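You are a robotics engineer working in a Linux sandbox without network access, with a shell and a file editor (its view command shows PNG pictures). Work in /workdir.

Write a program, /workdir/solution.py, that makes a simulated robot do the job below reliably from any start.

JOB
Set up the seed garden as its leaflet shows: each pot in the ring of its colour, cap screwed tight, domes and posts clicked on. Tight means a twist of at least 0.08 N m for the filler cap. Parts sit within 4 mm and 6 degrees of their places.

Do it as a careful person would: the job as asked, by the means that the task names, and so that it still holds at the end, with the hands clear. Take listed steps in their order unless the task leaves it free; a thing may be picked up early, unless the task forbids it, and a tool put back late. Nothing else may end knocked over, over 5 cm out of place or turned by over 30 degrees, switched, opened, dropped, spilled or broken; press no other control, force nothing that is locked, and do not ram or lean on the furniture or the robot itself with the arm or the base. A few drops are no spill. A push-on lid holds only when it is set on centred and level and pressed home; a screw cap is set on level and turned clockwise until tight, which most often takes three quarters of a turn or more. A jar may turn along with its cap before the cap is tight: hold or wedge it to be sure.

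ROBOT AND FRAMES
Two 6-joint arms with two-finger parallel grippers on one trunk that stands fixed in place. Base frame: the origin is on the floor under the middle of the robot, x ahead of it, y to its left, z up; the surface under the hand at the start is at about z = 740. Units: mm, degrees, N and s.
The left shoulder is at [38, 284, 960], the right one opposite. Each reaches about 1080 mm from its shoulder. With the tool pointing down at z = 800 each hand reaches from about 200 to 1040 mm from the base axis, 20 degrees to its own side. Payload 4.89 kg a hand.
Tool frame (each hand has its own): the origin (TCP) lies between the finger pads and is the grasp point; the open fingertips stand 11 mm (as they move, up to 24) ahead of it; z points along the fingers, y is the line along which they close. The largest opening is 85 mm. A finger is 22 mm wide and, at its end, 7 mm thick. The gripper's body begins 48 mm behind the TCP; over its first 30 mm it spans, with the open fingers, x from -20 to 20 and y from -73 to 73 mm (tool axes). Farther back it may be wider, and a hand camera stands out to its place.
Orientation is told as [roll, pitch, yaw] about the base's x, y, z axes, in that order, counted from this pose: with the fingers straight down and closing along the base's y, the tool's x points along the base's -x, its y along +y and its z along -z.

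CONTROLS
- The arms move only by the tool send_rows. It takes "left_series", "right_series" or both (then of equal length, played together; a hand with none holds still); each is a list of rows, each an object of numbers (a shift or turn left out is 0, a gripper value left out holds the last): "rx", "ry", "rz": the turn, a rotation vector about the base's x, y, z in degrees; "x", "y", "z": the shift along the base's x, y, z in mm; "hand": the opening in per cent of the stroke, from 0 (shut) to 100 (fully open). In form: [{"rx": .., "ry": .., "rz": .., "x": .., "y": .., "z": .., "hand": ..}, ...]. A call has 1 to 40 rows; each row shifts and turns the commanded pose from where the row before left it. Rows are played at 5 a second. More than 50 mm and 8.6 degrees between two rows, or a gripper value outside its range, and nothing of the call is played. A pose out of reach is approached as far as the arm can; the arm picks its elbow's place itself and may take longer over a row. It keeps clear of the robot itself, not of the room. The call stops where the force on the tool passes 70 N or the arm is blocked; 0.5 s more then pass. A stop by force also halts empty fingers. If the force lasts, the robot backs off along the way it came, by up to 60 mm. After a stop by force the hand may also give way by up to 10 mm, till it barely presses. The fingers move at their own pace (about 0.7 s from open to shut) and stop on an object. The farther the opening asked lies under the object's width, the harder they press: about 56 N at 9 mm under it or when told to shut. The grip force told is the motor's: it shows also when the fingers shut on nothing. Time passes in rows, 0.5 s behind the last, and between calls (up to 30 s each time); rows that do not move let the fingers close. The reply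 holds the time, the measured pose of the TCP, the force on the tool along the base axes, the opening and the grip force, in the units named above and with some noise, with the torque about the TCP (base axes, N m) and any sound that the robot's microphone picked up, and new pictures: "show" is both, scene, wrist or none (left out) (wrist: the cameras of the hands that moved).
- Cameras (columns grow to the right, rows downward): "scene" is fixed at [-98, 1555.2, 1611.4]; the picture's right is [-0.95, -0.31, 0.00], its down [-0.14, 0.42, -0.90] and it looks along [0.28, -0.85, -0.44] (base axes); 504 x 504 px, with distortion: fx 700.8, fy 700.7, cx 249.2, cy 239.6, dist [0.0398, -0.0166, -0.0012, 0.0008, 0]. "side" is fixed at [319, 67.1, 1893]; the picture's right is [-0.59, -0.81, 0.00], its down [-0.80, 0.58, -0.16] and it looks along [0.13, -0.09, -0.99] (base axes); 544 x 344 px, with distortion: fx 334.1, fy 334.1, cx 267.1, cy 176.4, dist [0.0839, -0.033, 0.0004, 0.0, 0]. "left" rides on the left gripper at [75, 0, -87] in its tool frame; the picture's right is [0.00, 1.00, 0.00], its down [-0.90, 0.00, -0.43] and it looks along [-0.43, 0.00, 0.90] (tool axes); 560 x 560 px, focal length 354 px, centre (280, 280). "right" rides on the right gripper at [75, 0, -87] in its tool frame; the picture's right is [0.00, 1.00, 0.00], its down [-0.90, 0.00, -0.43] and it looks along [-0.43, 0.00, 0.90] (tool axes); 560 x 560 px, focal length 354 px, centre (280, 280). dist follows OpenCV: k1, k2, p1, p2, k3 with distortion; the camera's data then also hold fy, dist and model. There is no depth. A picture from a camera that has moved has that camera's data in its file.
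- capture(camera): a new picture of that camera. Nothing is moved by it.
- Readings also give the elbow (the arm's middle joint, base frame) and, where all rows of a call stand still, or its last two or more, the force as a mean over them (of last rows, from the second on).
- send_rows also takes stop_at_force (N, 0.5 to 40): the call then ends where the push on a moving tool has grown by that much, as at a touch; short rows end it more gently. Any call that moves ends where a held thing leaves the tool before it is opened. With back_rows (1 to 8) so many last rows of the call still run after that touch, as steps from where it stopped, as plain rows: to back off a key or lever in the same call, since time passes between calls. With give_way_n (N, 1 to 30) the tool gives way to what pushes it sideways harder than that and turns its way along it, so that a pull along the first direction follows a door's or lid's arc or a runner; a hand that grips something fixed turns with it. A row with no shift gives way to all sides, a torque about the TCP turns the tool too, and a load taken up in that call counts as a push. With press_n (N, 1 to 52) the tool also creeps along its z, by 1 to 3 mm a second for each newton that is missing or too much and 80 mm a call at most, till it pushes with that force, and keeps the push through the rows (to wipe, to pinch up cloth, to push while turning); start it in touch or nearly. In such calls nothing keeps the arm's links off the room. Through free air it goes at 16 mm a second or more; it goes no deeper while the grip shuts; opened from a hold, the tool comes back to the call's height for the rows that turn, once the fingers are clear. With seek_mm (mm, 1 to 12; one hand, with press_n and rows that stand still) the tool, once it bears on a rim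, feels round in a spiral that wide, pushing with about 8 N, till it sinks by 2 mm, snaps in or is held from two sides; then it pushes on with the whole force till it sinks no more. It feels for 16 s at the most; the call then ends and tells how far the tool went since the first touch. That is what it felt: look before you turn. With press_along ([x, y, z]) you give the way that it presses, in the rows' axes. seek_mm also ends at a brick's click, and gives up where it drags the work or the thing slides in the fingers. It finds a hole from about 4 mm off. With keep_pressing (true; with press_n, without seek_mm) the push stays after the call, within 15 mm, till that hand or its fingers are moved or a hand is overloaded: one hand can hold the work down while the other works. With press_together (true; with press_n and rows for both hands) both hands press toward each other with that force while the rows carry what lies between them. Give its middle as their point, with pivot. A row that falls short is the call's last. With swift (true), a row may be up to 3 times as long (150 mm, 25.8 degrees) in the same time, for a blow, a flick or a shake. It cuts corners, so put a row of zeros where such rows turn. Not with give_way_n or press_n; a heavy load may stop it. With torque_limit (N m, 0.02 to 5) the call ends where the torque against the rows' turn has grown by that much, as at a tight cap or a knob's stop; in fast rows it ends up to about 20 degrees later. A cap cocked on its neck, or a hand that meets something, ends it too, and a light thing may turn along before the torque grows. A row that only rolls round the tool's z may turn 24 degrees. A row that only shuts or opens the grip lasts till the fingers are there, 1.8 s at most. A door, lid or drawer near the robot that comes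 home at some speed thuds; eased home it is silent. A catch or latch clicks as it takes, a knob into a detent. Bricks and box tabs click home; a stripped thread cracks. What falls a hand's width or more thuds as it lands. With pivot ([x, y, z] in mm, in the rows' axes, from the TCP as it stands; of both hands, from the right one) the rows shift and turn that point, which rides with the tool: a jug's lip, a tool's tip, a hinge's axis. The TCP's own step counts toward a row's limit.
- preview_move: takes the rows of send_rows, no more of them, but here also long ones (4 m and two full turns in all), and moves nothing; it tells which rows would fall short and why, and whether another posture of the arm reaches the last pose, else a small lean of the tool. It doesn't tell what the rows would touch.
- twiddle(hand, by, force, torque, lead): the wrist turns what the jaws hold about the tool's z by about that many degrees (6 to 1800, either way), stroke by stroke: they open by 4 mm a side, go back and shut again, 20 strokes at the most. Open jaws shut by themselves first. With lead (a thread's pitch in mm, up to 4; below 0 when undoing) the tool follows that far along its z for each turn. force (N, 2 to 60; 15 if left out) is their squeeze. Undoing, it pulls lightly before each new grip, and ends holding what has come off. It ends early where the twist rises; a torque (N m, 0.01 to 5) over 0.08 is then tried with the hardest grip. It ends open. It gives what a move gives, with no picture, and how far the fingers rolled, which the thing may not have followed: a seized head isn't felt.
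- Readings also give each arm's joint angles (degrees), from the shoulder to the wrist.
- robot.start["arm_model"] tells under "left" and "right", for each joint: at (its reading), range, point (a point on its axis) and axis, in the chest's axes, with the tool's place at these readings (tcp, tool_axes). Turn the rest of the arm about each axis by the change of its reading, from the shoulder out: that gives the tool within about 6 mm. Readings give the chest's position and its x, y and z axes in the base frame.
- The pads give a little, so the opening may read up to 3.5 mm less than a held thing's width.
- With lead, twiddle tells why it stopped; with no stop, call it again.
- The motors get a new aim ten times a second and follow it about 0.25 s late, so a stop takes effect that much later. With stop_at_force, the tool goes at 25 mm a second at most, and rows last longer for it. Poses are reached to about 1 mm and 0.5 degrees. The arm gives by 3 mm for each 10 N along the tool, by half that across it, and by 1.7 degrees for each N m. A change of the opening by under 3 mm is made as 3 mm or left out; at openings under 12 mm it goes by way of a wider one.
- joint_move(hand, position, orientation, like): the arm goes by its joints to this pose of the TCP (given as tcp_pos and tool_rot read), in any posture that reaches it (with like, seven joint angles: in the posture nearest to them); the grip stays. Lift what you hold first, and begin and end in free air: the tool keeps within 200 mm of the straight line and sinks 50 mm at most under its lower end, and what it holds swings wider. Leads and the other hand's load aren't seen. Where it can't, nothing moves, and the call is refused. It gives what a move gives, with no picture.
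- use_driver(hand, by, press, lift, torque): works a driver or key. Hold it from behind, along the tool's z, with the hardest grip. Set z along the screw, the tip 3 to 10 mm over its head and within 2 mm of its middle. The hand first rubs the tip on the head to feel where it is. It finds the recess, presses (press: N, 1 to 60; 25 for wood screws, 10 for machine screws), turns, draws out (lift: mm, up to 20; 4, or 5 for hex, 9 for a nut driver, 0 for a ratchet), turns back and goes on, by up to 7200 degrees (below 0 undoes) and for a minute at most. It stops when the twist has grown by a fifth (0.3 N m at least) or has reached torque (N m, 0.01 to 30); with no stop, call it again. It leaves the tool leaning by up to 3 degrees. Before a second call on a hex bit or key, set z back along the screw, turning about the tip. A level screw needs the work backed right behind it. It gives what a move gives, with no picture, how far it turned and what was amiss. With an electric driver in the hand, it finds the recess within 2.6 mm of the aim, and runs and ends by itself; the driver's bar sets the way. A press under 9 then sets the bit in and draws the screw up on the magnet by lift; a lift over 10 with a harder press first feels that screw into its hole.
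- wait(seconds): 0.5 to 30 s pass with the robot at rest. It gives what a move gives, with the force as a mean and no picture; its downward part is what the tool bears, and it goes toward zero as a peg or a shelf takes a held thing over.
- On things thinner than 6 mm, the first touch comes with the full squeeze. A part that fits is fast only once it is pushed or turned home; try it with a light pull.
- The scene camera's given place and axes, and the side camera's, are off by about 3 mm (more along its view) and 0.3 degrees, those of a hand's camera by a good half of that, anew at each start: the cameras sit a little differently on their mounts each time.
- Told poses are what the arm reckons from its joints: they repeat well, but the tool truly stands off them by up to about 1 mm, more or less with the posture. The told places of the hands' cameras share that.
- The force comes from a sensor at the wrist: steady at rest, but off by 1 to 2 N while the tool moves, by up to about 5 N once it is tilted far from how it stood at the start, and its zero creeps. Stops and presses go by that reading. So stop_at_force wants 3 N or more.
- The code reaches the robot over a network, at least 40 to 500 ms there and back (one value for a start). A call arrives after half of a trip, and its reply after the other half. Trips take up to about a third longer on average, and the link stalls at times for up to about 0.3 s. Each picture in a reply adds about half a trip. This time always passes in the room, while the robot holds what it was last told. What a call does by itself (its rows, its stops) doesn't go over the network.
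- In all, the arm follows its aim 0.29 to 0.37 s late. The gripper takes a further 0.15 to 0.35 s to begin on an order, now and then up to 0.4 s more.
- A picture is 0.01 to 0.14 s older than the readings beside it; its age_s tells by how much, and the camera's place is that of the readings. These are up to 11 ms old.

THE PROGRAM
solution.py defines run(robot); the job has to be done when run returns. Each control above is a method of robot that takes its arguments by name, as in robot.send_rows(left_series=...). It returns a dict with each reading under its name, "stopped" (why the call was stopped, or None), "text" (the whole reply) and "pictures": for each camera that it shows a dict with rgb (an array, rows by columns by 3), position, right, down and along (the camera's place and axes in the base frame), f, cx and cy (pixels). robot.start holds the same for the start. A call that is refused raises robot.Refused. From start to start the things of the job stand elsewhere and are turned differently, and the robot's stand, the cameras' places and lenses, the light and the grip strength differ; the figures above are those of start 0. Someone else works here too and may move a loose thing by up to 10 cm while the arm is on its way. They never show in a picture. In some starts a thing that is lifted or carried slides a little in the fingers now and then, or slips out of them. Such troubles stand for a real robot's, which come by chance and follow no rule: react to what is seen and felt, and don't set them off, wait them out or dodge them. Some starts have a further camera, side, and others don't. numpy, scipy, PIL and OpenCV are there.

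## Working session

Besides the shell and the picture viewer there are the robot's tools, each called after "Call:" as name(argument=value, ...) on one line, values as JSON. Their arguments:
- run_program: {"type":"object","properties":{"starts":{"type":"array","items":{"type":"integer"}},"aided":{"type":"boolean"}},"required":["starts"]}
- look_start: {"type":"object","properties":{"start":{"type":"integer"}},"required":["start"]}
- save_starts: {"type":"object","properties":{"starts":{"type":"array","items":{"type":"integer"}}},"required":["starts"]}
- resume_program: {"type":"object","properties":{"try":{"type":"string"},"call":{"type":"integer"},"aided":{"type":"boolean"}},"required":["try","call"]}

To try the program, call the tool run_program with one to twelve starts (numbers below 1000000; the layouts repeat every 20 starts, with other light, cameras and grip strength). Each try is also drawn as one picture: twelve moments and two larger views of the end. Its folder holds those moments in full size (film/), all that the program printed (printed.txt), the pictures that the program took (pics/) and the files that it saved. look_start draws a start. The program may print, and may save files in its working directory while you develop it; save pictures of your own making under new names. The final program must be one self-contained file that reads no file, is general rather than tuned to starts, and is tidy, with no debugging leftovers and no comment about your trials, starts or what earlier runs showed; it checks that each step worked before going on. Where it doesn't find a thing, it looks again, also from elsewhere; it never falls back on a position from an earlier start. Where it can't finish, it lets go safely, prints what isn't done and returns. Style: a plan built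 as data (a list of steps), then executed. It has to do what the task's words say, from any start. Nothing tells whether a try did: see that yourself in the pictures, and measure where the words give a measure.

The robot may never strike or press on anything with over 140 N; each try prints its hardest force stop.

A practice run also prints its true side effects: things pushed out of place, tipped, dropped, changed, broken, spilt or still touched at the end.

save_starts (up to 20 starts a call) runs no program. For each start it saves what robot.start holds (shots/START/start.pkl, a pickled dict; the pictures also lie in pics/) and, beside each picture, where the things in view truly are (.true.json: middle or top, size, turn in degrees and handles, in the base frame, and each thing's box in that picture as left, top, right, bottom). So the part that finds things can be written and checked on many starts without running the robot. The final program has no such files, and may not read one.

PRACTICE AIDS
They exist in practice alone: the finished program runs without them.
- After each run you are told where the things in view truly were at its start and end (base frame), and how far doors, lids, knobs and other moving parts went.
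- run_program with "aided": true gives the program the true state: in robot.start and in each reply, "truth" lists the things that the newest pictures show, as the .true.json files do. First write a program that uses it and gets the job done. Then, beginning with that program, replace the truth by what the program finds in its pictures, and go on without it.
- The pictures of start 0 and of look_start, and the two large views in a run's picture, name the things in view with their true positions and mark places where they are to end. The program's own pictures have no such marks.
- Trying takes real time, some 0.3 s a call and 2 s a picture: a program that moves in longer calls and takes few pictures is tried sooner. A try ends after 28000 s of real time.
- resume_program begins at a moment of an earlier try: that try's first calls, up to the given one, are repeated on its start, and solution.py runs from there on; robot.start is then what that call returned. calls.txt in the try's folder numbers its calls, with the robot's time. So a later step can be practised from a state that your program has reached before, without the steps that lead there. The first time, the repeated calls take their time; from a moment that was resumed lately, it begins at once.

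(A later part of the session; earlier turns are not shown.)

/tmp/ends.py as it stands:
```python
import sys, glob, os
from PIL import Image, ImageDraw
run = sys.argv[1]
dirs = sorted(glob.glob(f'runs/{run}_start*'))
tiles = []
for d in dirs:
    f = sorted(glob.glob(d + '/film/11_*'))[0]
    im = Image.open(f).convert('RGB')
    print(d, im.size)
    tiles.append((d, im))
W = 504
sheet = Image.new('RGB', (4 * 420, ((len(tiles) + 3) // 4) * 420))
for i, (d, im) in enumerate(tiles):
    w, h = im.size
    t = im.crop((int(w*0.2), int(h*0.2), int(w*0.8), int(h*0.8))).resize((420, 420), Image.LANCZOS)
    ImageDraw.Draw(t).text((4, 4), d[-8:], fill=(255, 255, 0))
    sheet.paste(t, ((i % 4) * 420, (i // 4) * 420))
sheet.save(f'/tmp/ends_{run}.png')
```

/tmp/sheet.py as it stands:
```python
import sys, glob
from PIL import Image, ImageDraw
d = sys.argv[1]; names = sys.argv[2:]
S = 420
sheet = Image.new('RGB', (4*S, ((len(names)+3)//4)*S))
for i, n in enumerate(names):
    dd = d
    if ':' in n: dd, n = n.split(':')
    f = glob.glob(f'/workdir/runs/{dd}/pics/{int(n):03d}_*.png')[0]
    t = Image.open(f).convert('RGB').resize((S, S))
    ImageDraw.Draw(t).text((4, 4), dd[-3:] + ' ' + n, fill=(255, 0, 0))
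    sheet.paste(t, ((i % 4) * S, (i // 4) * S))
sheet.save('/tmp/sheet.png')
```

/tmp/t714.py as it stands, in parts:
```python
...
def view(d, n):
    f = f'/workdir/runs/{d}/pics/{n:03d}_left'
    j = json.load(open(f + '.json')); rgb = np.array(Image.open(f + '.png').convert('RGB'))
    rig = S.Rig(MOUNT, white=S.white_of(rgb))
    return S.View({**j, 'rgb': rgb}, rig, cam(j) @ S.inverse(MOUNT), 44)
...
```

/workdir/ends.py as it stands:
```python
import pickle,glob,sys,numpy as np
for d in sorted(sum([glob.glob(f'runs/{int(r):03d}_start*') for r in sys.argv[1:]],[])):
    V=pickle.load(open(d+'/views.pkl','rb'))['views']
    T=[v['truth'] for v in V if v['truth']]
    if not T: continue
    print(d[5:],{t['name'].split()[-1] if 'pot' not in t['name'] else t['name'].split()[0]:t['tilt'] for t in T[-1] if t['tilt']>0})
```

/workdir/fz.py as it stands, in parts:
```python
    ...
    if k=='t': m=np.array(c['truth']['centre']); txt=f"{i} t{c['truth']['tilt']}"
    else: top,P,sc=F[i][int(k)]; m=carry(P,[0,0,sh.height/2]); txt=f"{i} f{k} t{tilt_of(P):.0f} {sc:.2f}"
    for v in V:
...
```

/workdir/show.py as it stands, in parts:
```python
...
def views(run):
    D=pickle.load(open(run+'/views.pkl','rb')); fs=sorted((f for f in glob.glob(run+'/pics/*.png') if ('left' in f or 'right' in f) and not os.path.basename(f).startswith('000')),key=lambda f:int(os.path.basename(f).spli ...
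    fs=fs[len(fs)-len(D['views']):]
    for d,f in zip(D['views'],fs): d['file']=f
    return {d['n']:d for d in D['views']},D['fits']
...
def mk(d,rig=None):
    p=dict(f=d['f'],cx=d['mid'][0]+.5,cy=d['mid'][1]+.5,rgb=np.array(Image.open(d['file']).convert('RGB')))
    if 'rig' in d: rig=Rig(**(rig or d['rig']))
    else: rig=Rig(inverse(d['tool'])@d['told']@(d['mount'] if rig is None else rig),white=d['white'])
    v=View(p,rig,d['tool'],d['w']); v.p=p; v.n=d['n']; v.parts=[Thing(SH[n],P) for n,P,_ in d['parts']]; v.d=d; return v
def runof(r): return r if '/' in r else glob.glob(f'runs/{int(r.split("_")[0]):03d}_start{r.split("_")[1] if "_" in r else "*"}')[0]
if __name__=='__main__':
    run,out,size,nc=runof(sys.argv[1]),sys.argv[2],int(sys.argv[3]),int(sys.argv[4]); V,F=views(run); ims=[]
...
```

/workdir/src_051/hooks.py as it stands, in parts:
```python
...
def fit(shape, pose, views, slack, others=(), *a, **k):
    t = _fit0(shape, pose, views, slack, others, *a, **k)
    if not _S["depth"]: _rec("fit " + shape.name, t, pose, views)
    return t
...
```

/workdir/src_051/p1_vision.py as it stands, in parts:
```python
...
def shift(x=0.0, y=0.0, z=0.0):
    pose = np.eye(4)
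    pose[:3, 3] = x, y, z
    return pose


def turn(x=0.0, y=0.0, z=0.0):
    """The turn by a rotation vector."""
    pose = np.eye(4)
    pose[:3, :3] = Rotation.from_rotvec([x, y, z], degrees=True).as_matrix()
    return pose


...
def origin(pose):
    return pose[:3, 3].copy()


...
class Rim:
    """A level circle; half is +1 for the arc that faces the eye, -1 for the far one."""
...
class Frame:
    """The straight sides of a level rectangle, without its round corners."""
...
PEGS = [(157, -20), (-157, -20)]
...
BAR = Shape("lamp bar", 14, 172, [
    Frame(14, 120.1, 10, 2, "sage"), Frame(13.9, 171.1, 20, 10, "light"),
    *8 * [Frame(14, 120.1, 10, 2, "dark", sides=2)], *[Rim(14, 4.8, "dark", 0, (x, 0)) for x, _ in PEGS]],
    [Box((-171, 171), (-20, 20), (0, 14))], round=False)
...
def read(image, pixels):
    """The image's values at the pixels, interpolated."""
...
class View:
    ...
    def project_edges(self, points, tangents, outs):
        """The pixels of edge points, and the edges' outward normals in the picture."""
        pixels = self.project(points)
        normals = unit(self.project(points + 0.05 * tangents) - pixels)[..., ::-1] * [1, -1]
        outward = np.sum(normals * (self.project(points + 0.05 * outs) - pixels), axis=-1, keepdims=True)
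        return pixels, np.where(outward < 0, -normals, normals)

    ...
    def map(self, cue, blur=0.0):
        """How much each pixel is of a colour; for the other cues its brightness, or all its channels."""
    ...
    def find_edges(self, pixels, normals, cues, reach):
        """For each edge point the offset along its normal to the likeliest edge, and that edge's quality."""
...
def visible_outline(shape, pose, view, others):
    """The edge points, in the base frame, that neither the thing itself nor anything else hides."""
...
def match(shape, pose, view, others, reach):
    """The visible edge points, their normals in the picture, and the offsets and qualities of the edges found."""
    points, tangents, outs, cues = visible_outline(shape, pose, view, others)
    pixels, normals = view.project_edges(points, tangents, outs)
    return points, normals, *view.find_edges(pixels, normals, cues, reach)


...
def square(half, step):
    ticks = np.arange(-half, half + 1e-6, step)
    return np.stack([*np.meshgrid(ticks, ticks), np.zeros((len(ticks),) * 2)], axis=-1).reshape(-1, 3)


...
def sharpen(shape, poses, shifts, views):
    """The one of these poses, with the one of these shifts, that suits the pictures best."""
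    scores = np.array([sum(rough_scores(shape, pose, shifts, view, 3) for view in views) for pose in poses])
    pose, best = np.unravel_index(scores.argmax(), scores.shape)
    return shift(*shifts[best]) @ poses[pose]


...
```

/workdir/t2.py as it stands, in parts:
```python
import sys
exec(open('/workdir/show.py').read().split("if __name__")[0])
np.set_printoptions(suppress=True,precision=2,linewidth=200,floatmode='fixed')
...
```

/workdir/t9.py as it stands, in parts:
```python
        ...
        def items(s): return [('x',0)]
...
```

```bash
cd /workdir && cat > /tmp/bar.py <<'EOF'
import sys
exec(open('/workdir/show.py').read().split("if __name__")[0])
STRIP = replace(BAR, edges=[Frame(14, 120.1, 10, 2, "dark"), *8 * [Frame(14, 120.1, 10, 2, "dark", sides=2)], *[Rim(14, 4.8, "dark", 0, (x, 0)) for x, _ in PEGS]])
for r in sorted(glob.glob('runs/0[3-6]*/views.pkl')):
    run = os.path.dirname(r)
    try: V, F = views(run)
    except Exception as e: continue
    for ns, sn, pose, sc, m in F:
        if sn != 'BAR' or len(ns) != 2 or pose[2, 3] < 900 or ns[0] < ns[1]: continue
        try: vs = [mk(V[n], m) for n in ns]
        except Exception as e: print(run, 'x', e); continue
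        out = []
        for v in vs:
            P, T, O, cu = visible_outline(BAR, pose, v, [])
            px, n = v.project_edges(P, T, O); off, q = v.find_edges(px, n, cu, 2.5); g = q * np.exp(-(off / 1.3) ** 4)
            out.append(' '.join(f'{c}:{g[cu == c].mean():.2f}' for c in ('sage', 'light', 'dark')) + f" col {read(v.map('sage'), (px - 2 * n)[cu == 'sage']).mean():.2f}")
        g = fit(STRIP, pose, vs, (3, 3, 3, 1.5, 1.5, 2))
        a = np.array(Rotation.from_matrix(pose[:3, :3]).as_euler('xyz', degrees=True))
        b = np.array(Rotation.from_matrix(g.pose[:3, :3]).as_euler('xyz', degrees=True))
        print(run[5:], ns, f'{sc:.2f}', a[:2].round(1), '|', ' | '.join(out), f'|| strip {g.score:.2f}', b[:2].round(1), (origin(g.pose) - origin(pose)).round(1))
EOF
python3 /tmp/bar.py
```

```text
033_start200 [567, 564] 0.91 [-0.  -0.9] | sage:0.98 light:0.88 dark:0.99 col 0.99 | sage:0.98 light:0.37 dark:0.98 col 1.00 || strip 0.98 [ 0.3 -1.2] [-0.1 -0.1 -0.4]
033_start221 [613, 610] 0.88 [ 0.2 -0.5] | sage:0.97 light:0.83 dark:1.00 col 0.97 | sage:0.78 light:0.40 dark:1.00 col 0.76 || strip 0.99 [ 0.2 -0.5] [ 0.  -0.   0.1]
033_start242 [610, 607] 0.93 [-0.3 -0.8] | sage:0.99 light:0.94 dark:1.00 col 0.99 | sage:0.95 light:0.44 dark:1.00 col 0.96 || strip 0.99 [-0.3 -0.9] [-0.  -0.  -0.1]
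033_start263 [676, 673] 0.94 [0.2 0.2] | sage:0.98 light:0.93 dark:1.00 col 0.90 | sage:0.99 light:0.49 dark:1.00 col 0.98 || strip 1.00 [ 0.5 -0. ] [-0.  -0.1  0.3]
033_start305 [563, 560] 0.89 [-0.2  1.3] | sage:0.99 light:0.84 dark:1.00 col 0.98 | sage:0.93 light:0.17 dark:1.00 col 0.83 || strip 0.97 [-0.5  1.6] [0.1 0.  0.5]
033_start326 [584, 581] 0.90 [ 0.1 -1. ] | sage:0.94 light:0.84 dark:0.96 col 1.00 | sage:0.99 light:0.47 dark:1.00 col 0.97 || strip 0.97 [ 0.1 -1.9] [-0.  -0.1  1.5]
033_start347 [577, 574] 0.92 [0.1 0.9] | sage:0.98 light:0.82 dark:0.98 col 0.99 | sage:0.94 light:0.65 dark:1.00 col 0.99 || strip 0.96 [0.3 1.3] [-0.1  0.  -0.4]
033_start368 [567, 564] 0.93 [-0.   0.3] | sage:1.00 light:0.96 dark:1.00 col 0.97 | sage:0.99 light:0.38 dark:1.00 col 0.97 || strip 1.00 [-0.1  0.4] [0.  0.  0.2]
033_start389 [571, 568] 0.90 [-0.2  0.8] | sage:0.98 light:0.89 dark:0.96 col 1.00 | sage:0.99 light:0.33 dark:1.00 col 0.92 || strip 0.98 [-0.5  1.4] [0.  0.  0.9]
033_start410 [561, 558] 0.87 [-0.1 -1.4] | sage:0.96 light:0.80 dark:1.00 col 0.99 | sage:0.89 light:0.25 dark:1.00 col 0.94 || strip 0.96 [-0.2 -1.5] [0.  0.  0.2]
035_start10 [837, 834] 0.94 [ 0.1 -0.3] | sage:0.98 light:0.95 dark:0.95 col 0.99 | sage:1.00 light:0.63 dark:1.00 col 1.00 || strip 0.99 [-0.1 -0.9] [ 0.1 -0.1  0.9]
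035_start4 [885, 882] 0.94 [-0.6  0.7] | sage:0.99 light:0.91 dark:1.00 col 0.91 | sage:0.91 light:0.64 dark:1.00 col 0.92 || strip 0.99 [-0.6  0.9] [-0.1  0.  -0.1]
036_start12 [461, 458] 0.92 [-0.   1.9] | sage:0.98 light:0.97 dark:0.99 col 0.98 | sage:0.82 light:0.60 dark:1.00 col 0.79 || strip 0.95 [-0.2  2.2] [ 0.1 -0.   0.7]
036_start12 [488, 485] 0.96 [0.5 1.2] | sage:1.00 light:0.98 dark:1.00 col 0.99 | sage:0.92 light:0.75 dark:1.00 col 0.88 || strip 0.99 [0.3 1.3] [0.1 0.  0.1]
037_start10 [903, 900] 0.95 [ 0.5 -0.6] | sage:1.00 light:0.97 dark:1.00 col 1.00 | sage:1.00 light:0.53 dark:1.00 col 1.00 || strip 1.00 [ 0.8 -0.8] [-0.1 -0.   0.4]
037_start12 [867, 864] 0.90 [0.1 1.2] | sage:0.96 light:0.91 dark:1.00 col 0.99 | sage:0.88 light:0.35 dark:1.00 col 0.85 || strip 0.97 [0.1 1.2] [ 0.  -0.   0.2]
037_start16 [1006, 1003] 0.84 [-0.2 -0.9] | sage:0.90 light:0.92 dark:0.99 col 0.71 | sage:0.51 light:0.40 dark:0.99 col 0.49 || strip 0.98 [ 0.  -1.1] [-0.1 -0.  -0.2]
050_start612 [837, 834] 0.90 [-0.8  0.1] | sage:0.96 light:0.82 dark:0.99 col 0.99 | sage:0.98 light:0.43 dark:1.00 col 0.96 || strip 0.98 [-1.6  0.1] [0.2 0.  0.3]
050_start613 [585, 582] 0.93 [-0.1 -0.4] | sage:0.99 light:0.92 dark:1.00 col 0.99 | sage:1.00 light:0.40 dark:1.00 col 0.98 || strip 1.00 [-0.4 -0.7] [ 0.1 -0.   0.4]
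050_start615 [604, 601] 0.88 [-0.4  0.3] | sage:0.91 light:0.79 dark:0.86 col 1.00 | sage:0.99 light:0.76 dark:1.00 col 1.00 || strip 0.90 [-0.6  0.2] [ 0.  -0.   0.2]
050_start623 [599, 596] 0.89 [0.4 0.5] | sage:0.96 light:0.75 dark:0.99 col 1.00 | sage:0.95 light:0.48 dark:1.00 col 0.94 || strip 0.98 [0.4 0.4] [ 0.  -0.   0.2]
060_start714 [595, 592] 0.93 [0.1 0.1] | sage:0.96 light:0.87 dark:1.00 col 0.97 | sage:1.00 light:0.61 dark:1.00 col 1.00 || strip 0.99 [ 0.1 -0. ] [-0.  -0.   0.2]
060_start717 [688, 685] 0.86 [-0.5 -1.5] | sage:0.95 light:0.69 dark:0.97 col 1.00 | sage:0.91 light:0.37 dark:1.00 col 0.98 || strip 0.96 [-0.7 -1.7] [ 0.  -0.  -0.2]
060_start717 [715, 712] 0.88 [-0.2  0.2] | sage:0.95 light:0.85 dark:0.81 col 0.99 | sage:0.98 light:0.71 dark:1.00 col 0.99 || strip 0.89 [-0.3 -0. ] [-0.  -0.   0.3]
060_start718 [629, 626] 0.58 [ 0.1 -0.2] | sage:0.56 light:0.54 dark:0.56 col 0.57 | sage:0.83 light:0.46 dark:0.52 col 0.84 || strip 0.61 [ 0.1 -0.7] [ 0.  -0.   0.8]
060_start718 [633, 630] 0.59 [ 0.1 -0.9] | sage:0.64 light:0.69 dark:0.57 col 0.65 | sage:0.56 light:0.57 dark:0.56 col 0.58 || strip 0.58 [ 0.1 -1.1] [-0.   0.8  1.8]
060_start718 [665, 662] 0.86 [-0.2 -0.4] | sage:0.92 light:0.68 dark:1.00 col 1.00 | sage:0.97 light:0.23 dark:1.00 col 0.99 || strip 0.97 [-0.3 -0.3] [0.  0.  0.1]
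```

```bash
cd /workdir && python3 show.py 60_718 /tmp/o.png 800 2 629c 626c
```

```text
(no output)
```

View /tmp/o.png

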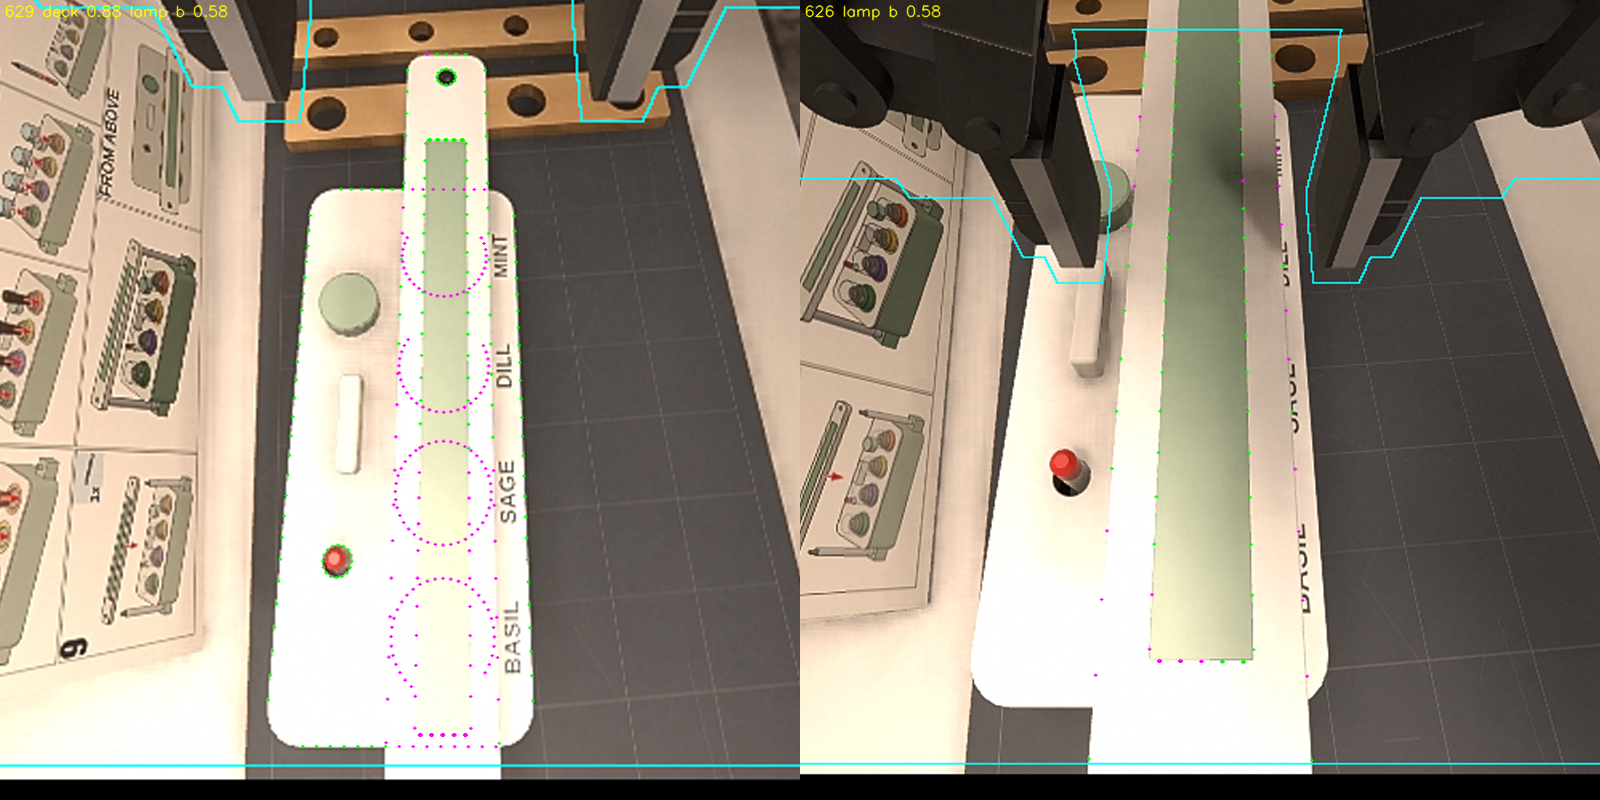

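```bash
cd /workdir && python3 - <<'EOF'
import glob,re,numpy as np,collections
R=collections.defaultdict(list)
for f in sorted(glob.glob('runs/0[3-6]*/log.txt')):
    L=open(f).read().split('\n')
    for i,l in enumerate(L):
        m=re.match(r'\s+sits (.+?) \[(\d+), (\d+)\] ([\d.]+) \[.*?\] h\S+ l([\d.]+) d\[(.*?)\](.*)',l)
        if m:
            k=re.sub(r' \d|(orange|yellow|purple|green) ','',m[1]); d=[float(x) for x in m[6].split()]
            R[k].append((float(m[4]),float(m[5]),np.hypot(*d[:2]),d[2],f[5:-8],m[2],m[7], 'MISHAP' in L[i+1]))
for k,v in R.items():
    a=np.array([x[:4] for x in v])
    print(k,len(v),'score',np.percentile(a[:,0],[0,5,50]).round(2),'tilt',np.percentile(a[:,1],[50,95,100]).round(1),'xy',np.percentile(a[:,2],[50,95,100]).round(1),'z',np.percentile(a[:,3],[0,5,50,95,100]).round(1))
    if k in('deck',):
        for x in sorted(v,key=lambda x:-x[1])[:8]: print('    ',x)
        for x in sorted(v,key=lambda x:x[0])[:4]: print('   s',x)
EOF
cat runs/052_start718/printed.txt; python3 /tmp/ends.py 052
```

```text
deck 96 score [0.8  0.89 0.99] tilt [0.2 1.  4.3] xy [0.3 0.9 2.3] z [-0.8 -0.5 -0.2  0.3  6.5]
     (0.92, 4.3, np.float64(2.3259406699226015), 6.5, '033_start263', '243', ' ', False)
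     (0.88, 3.6, np.float64(0.9219544457292888), 3.8, '036_start10', '218', '  TRUE[0 0 -1] tilt3', False)
     (0.86, 3.2, np.float64(0.9), 4.0, '050_start612', '162', ' ', False)
     (0.99, 1.3, np.float64(0.1), -0.3, '050_start615', '178', ' ', False)
     (0.99, 1.0, np.float64(0.223606797749979), -0.1, '033_start284', '163', ' ', False)
     (0.99, 1.0, np.float64(0.1414213562373095), -0.4, '050_start623', '164', ' ', False)
     (0.99, 0.9, np.float64(0.2), -0.6, '050_start613', '169', ' ', False)
     (0.99, 0.7, np.float64(0.3), -0.3, '032_start3', '244', '  TRUE[-0 0 -0] tilt0', False)
   s (0.8, 0.1, np.float64(0.282842712474619), 0.1, '060_start718', '195', '  TRUE[0 -1 -1] tilt0', False)
   s (0.86, 3.2, np.float64(0.9), 4.0, '050_start612', '162', ' ', False)
   s (0.87, 0.4, np.float64(0.31622776601683794), 0.1, '035_start10', '187', '  TRUE[0 0 -0] tilt0', False)
   s (0.88, 3.6, np.float64(0.9219544457292888), 3.8, '036_start10', '218', '  TRUE[0 0 -1] tilt3', False)
pot 125 score [0.59 0.65 0.75] tilt [0. 0. 0.] xy [0.9 1.7 6.3] z [-3.3 -2.4 -0.9  2.3 17.3]
sponge 116 score [0.   0.58 0.86] tilt [0. 0. 0.] xy [0.5 1.4 2.9] z [-2.  -1.3 -0.7  0.4  2.8]
float 37 score [0.25 0.63 0.82] tilt [0. 0. 0.] xy [0.7 2.4 4. ] z [-2.3 -1.1 -0.1  0.9  1.4]
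lamp bar 27 score [0.58 0.66 0.9 ] tilt [0.8 1.5 1.9] xy [0.5 1.  1.2] z [-0.8 -0.6  0.3  2.3  2.4]
cap 18 score [0.46 0.58 0.86] tilt [0. 0. 0.] xy [0.2 3.9 3.9] z [-1.5 -1.2 -0.2  1.3  4.3]
post 4 score [0.22 0.22 0.24] tilt [0. 0. 0.] xy [5.3 6.6 6.8] z [-1.2 -1.1 -0.3  1.   1.2]
Taking it up again: the deck does not sit in its place
Taking it up again: the deck does not sit in its place
Taking it up again: the deck does not sit in its place
Taking it up again: the deck does not sit in its place
Taking it up again: the lamp bar has been moved
Taking it up again: the lamp bar has been moved
Taking it up again: the lamp bar has been moved
The seed garden is set up.
runs/052_start710 (640, 400)
runs/052_start711 (640, 400)
runs/052_start713 (640, 400)
runs/052_start714 (640, 400)
runs/052_start715 (640, 400)
runs/052_start717 (640, 400)
runs/052_start718 (640, 400)
runs/052_start719 (640, 400)
runs/052_start832 (640, 400)
runs/052_start845 (640, 400)
runs/052_start856 (640, 400)
runs/052_start868 (640, 400)
```

View /tmp/ends_052.png

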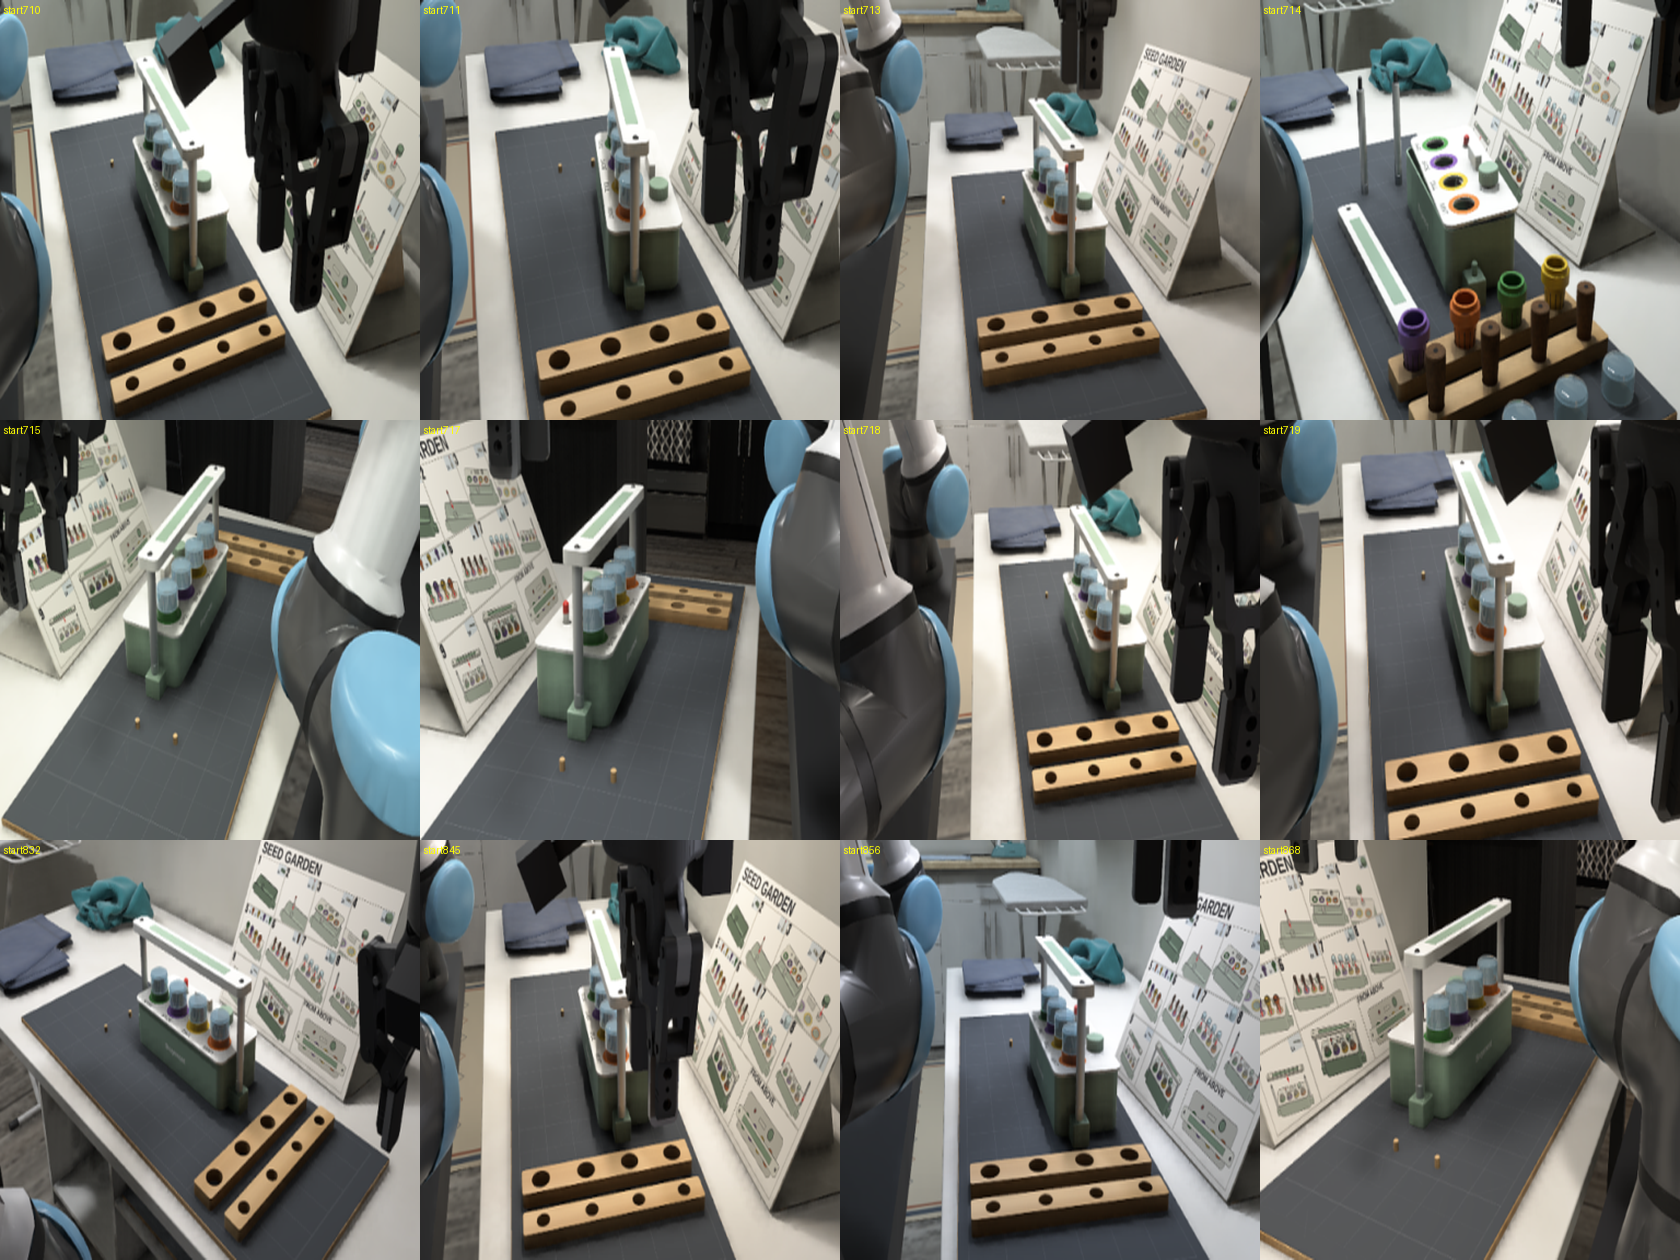

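```bash
cd /workdir && ls runs/052_start718/pics | grep png | sort -n | sed -n 14,62p | tr '\n' ' '; python3 /tmp/sheet.py 052_start718 $(ls runs/052_start718/pics | grep png | sort -n | sed -n 24,39p | cut -d_ -f1 | sed 's/^0*//' | tr '\n' ' ')
```

```text
040_left.png 044_left.png 052_left.png 056_left.png 064_left.png 067_left.png 071_left.png 075_left.png 082_left.png 085_left.png 092_left.png 095_left.png 099_left.png 103_left.png 110_left.png 114_left.png 125_left.png 138_left.png 153_left.png 166_left.png 191_left.png 194_left.png 195_left.png 199_left.png 202_left.png 205_left.png 212_left.png 215_left.png 222_left.png 225_left.png 226_left.png 229_left.png 232_left.png 236_left.png 250_left.png 267_left.png 270_left.png 271_left.png 274_left.png 277_left.png 281_left.png 287_left.png 290_left.png 297_left.png 300_left.png 301_left.png 304_left.png 307_left.png 310_left.png 
```

View /tmp/sheet.png

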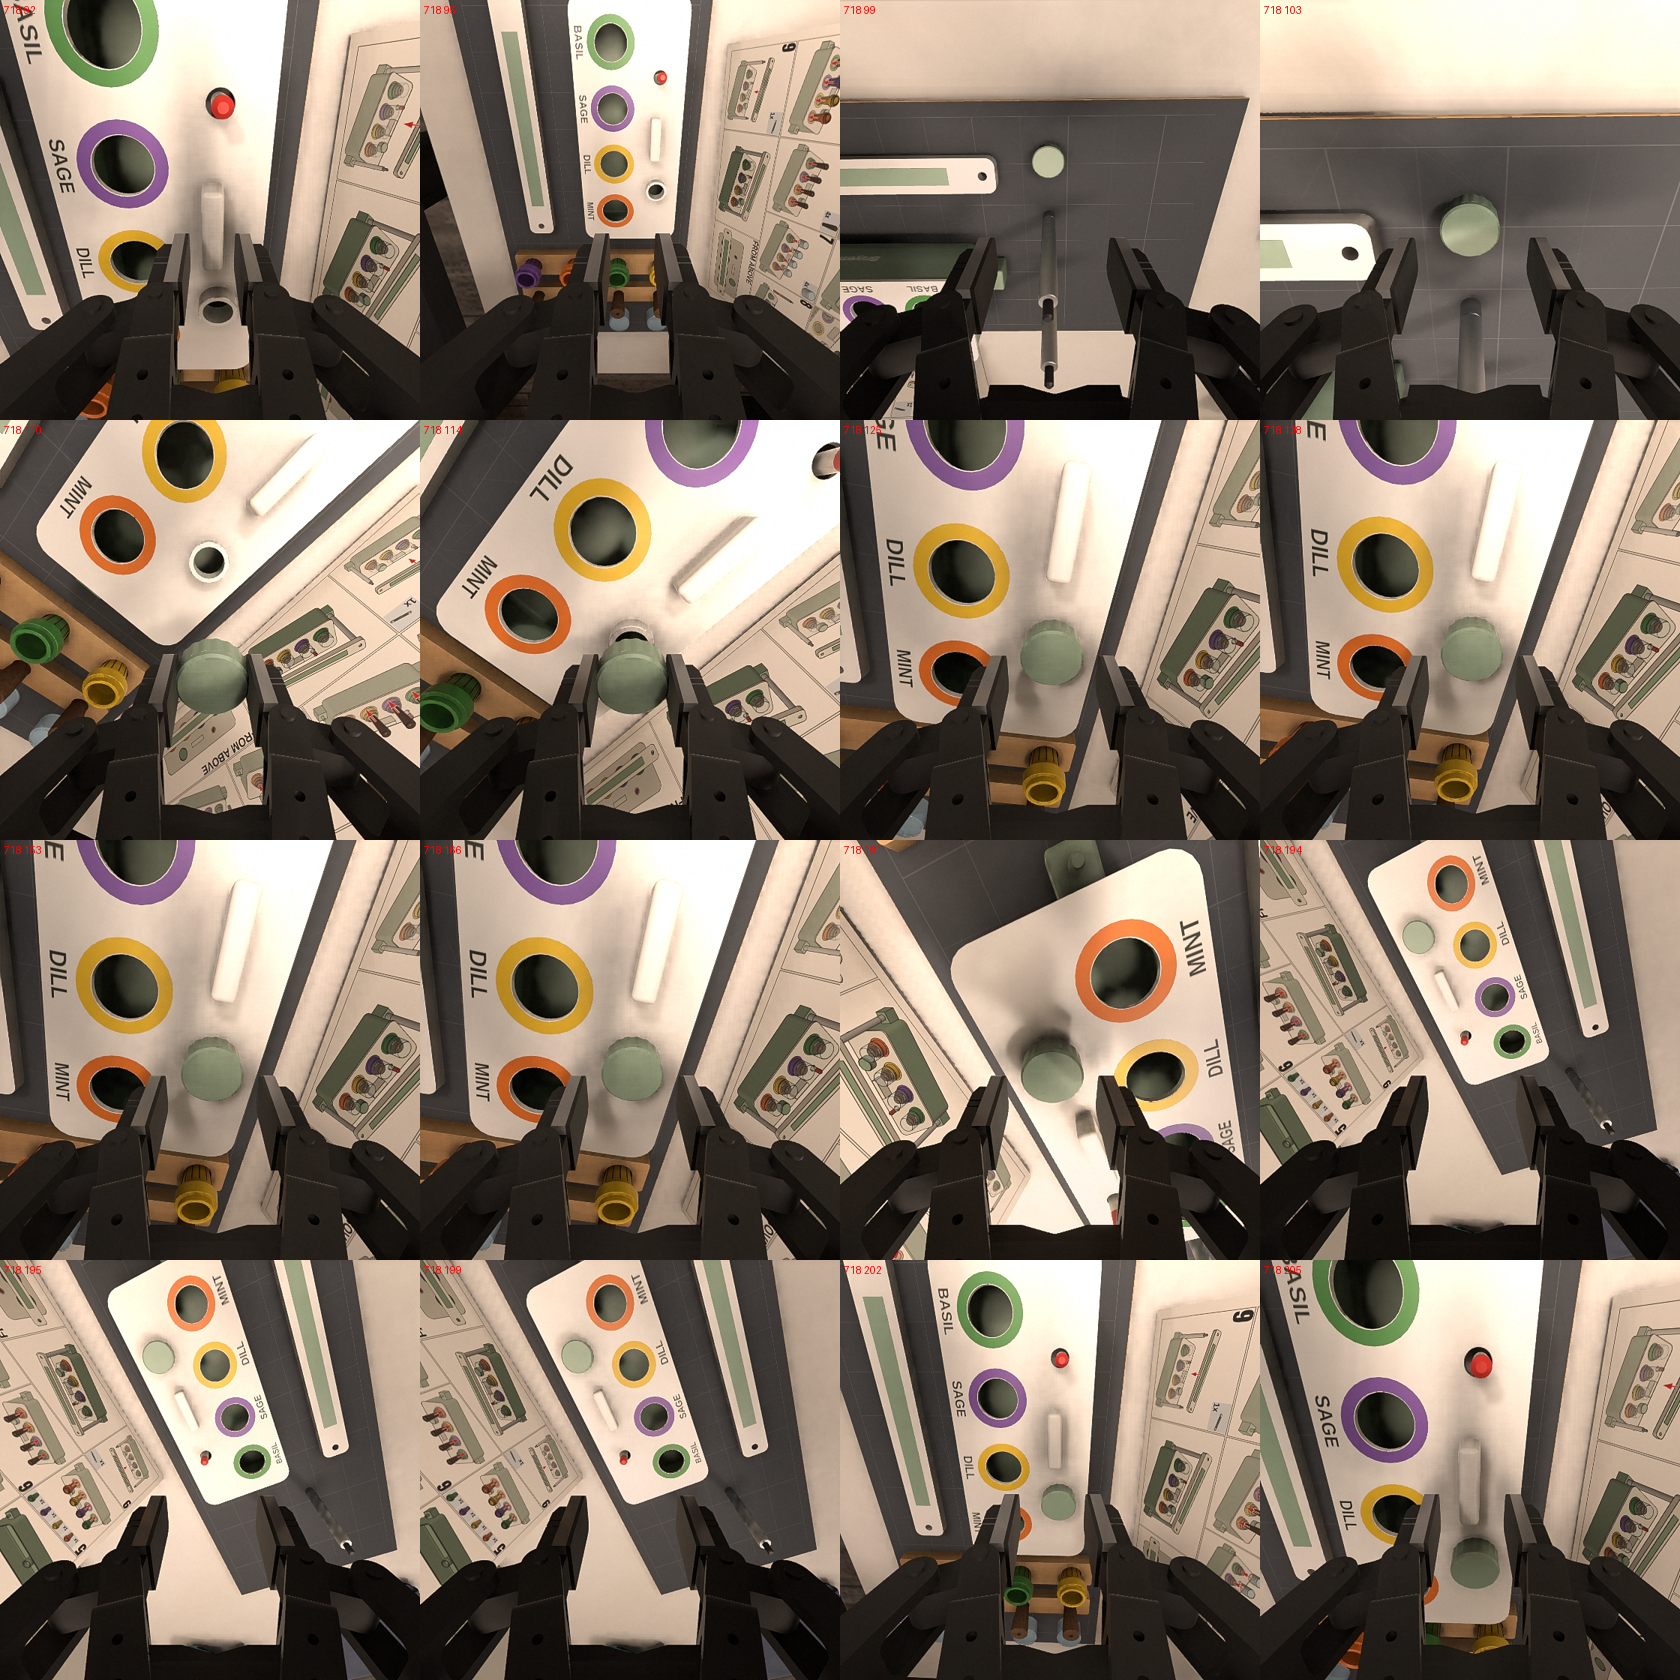

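```bash
cd /workdir && cat > /tmp/t718.py <<'EOF'
exec(open('/tmp/t714.py').read().split("if __name__")[0])
import glob, os
ns = sorted(int(os.path.basename(f).split('_')[0]) for f in glob.glob('/workdir/runs/052_start718/pics/*_left.png'))
guess = S.shift(528, 141, 818.2) @ S.turn(z=-94.2)
for n in ns:
    if not 85 <= n <= 520: continue
    v = view('052_start718', n)
    t = S.sharpen(S.DECK, [guess @ S.turn(z=a) for a in range(-6, 7, 2)], S.square(12, 3), [v])
    g = S.fit(S.DECK, t, [v], (3, 3, 3, 1.5, 1.5, 2), reaches=(8, 6, 4, 3, 2, 2))
    e = S.Rotation.from_matrix(g.pose[:3, :3]).as_euler('xyz', degrees=True)
    if g.score > 0.5: print(n, f'{g.score:.2f}', S.origin(g.pose).round(1), e.round(1), 'cam z', v.pose[2, 3].round())
EOF
python3 /tmp/t718.py; python3 /tmp/sheet.py 052_start718 $(ls runs/052_start718/pics | grep png | sort -n | sed -n 40,55p | cut -d_ -f1 | sed 's/^0*//' | tr '\n' ' ')
```

```text
92 0.82 [527.6 139.9 818.9] [ -0.1  -0.2 -89.7] cam z 974.0
95 0.98 [527.6 140.1 819.1] [ -0.6   0.3 -89.8] cam z 1160.0
110 0.97 [526.8 140.4 818.7] [ -0.   -0.1 -89.7] cam z 1019.0
114 0.83 [526.9 140.5 818.9] [ -0.1  -0.  -89.8] cam z 977.0
125 0.83 [527.1 140.4 818.7] [ -0.2  -0.1 -89.8] cam z 971.0
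138 0.83 [527.  140.3 818.6] [ -0.1  -0.1 -89.8] cam z 972.0
153 0.84 [527.4 140.3 818.8] [ -0.1  -0.1 -89.7] cam z 970.0
166 0.83 [527.2 140.2 818.8] [ -0.1  -0.1 -89.8] cam z 970.0
191 0.81 [524.8 139.6 819. ] [ -0.    0.1 -89.4] cam z 967.0
194 0.89 [524.6 139.9 819. ] [ -1.6   0.1 -89.5] cam z 1159.0
195 0.89 [524.7 139.9 818.8] [ -1.5   0.2 -89.5] cam z 1159.0
199 0.91 [524.8 139.8 818.8] [ -1.3   0.1 -89.5] cam z 1159.0
202 0.84 [527.3 140.  819.2] [ -0.    0.1 -89.5] cam z 1063.0
205 0.77 [526.8 139.7 818.6] [ -0.2  -0.2 -89.5] cam z 980.0
222 0.69 [527.4 140.3 818.9] [ -0.2  -0.1 -89.6] cam z 974.0
225 0.88 [527.1 140.6 818.6] [ -1.3   0.2 -89.6] cam z 1158.0
226 0.88 [527.2 140.7 818.7] [ -1.    0.1 -89.7] cam z 1158.0
229 0.84 [527.1 140.1 818.3] [ -0.1  -0.3 -89.6] cam z 1036.0
232 0.86 [526.8 141.1 818.7] [ -0.5  -0.1 -89.7] cam z 1064.0
236 0.81 [527.1 140.9 819. ] [ -0.3  -0.  -89.7] cam z 976.0
250 0.81 [526.8 140.6 818.9] [ -0.2  -0.1 -89.3] cam z 969.0
267 0.80 [523.5 139.1 818.8] [ -0.1  -0.  -88.2] cam z 968.0
270 0.91 [523.6 139.4 818.8] [ -1.3   0.2 -88.2] cam z 1160.0
271 0.89 [523.6 139.4 819.1] [ -1.6   0.1 -88.2] cam z 1160.0
274 0.89 [523.5 139.5 819.3] [ -1.9   0.  -88.2] cam z 1160.0
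277 0.86 [526.  139.6 819.2] [  0.1   0.1 -88.3] cam z 1063.0
281 0.77 [525.9 139.4 818.7] [ -0.3  -0.2 -88.2] cam z 980.0
297 0.68 [525.3 140.6 819. ] [ -0.1  -0.2 -88.6] cam z 974.0
300 0.89 [525.2 140.9 818.7] [ -1.1   0.2 -88.6] cam z 1159.0
301 0.89 [525.3 140.9 818.6] [ -1.1   0.2 -88.6] cam z 1159.0
304 0.84 [525.1 140.6 818.5] [ -0.5  -0.  -88.6] cam z 1036.0
307 0.86 [524.8 141.5 818.6] [ -0.4  -0.1 -88.6] cam z 1065.0
310 0.80 [524.9 141.4 818.8] [ -0.3  -0.  -88.7] cam z 977.0
325 0.81 [524.9 141.2 818.7] [ -0.2  -0.1 -88.1] cam z 968.0
341 0.81 [523.6 139.8 819.1] [  0.    0.  -88.1] cam z 969.0
344 0.89 [523.9 140.  819. ] [ -1.9   0.  -88.2] cam z 1160.0
345 0.91 [523.9 140.  818.7] [ -1.7   0.1 -88.1] cam z 1160.0
348 0.89 [523.6 140.  819.1] [ -1.8   0.  -88.2] cam z 1160.0
351 0.85 [526.2 140.3 818.8] [ -0.    0.  -88.2] cam z 1062.0
355 0.76 [526.2 140.  818.8] [ -0.1  -0.1 -88.2] cam z 980.0
371 0.68 [525.4 140.5 818.8] [ -0.2  -0.1 -88.5] cam z 974.0
374 0.88 [525.3 141.1 819. ] [ -1.    0.  -88.6] cam z 1160.0
375 0.88 [525.2 141.  819.1] [ -1.    0.1 -88.6] cam z 1160.0
378 0.84 [525.  140.6 818.8] [ -0.6  -0.1 -88.5] cam z 1036.0
381 0.86 [524.8 141.5 818.8] [ -0.4  -0.1 -88.6] cam z 1065.0
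384 0.80 [524.9 141.4 818.9] [ -0.4  -0.  -88.6] cam z 977.0
399 0.81 [525.3 141.  818.6] [ -0.2  -0.1 -88.4] cam z 968.0
414 0.80 [522.8 139.5 818.8] [ -0.1  -0.  -88.1] cam z 969.0
418 0.89 [522.9 139.8 819.4] [ -1.9   0.1 -88.1] cam z 1159.0
419 0.90 [522.9 139.9 819.1] [ -1.7   0.1 -88.1] cam z 1159.0
422 0.89 [523.  139.8 819.1] [ -1.9   0.1 -88.1] cam z 1160.0
425 0.84 [525.5 140.  819. ] [ -0.    0.  -88.2] cam z 1063.0
428 0.75 [525.3 139.7 818.4] [ -0.3  -0.1 -88.1] cam z 979.0
446 0.68 [525.7 140.5 818.7] [ -0.2  -0.1 -88.5] cam z 974.0
449 0.88 [525.5 141.  818.9] [ -0.8  -0.  -88.5] cam z 1159.0
450 0.87 [525.4 141.  818.9] [ -1.2   0.1 -88.4] cam z 1159.0
453 0.84 [525.4 140.5 818.4] [ -0.1  -0.2 -88.6] cam z 1036.0
456 0.86 [525.1 141.4 818.6] [ -0.4  -0.1 -88.5] cam z 1064.0
459 0.81 [525.  141.4 818.9] [ -0.4  -0.  -88.6] cam z 977.0
474 0.81 [525.1 140.9 818.8] [ -0.3  -0.1 -88.1] cam z 968.0
490 0.80 [523.2 139.4 818.9] [ -0.1   0.  -88.3] cam z 968.0
493 0.89 [523.6 139.8 819.3] [ -1.6   0.  -88.4] cam z 1160.0
494 0.89 [523.5 139.8 819.3] [ -2.    0.  -88.3] cam z 1160.0
497 0.89 [523.4 139.6 819.1] [ -1.8  -0.  -88.3] cam z 1160.0
498 0.89 [523.4 139.6 819.1] [ -2.    0.  -88.3] cam z 1160.0
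501 0.84 [523.3 139.6 818.8] [ -0.4   0.1 -88.3] cam z 1036.0
502 0.83 [523.3 139.6 818.7] [ -0.5   0.2 -88.3] cam z 1036.0
505 0.91 [523.5 139.4 819. ] [ -0.5   0.2 -88.4] cam z 1042.0
```

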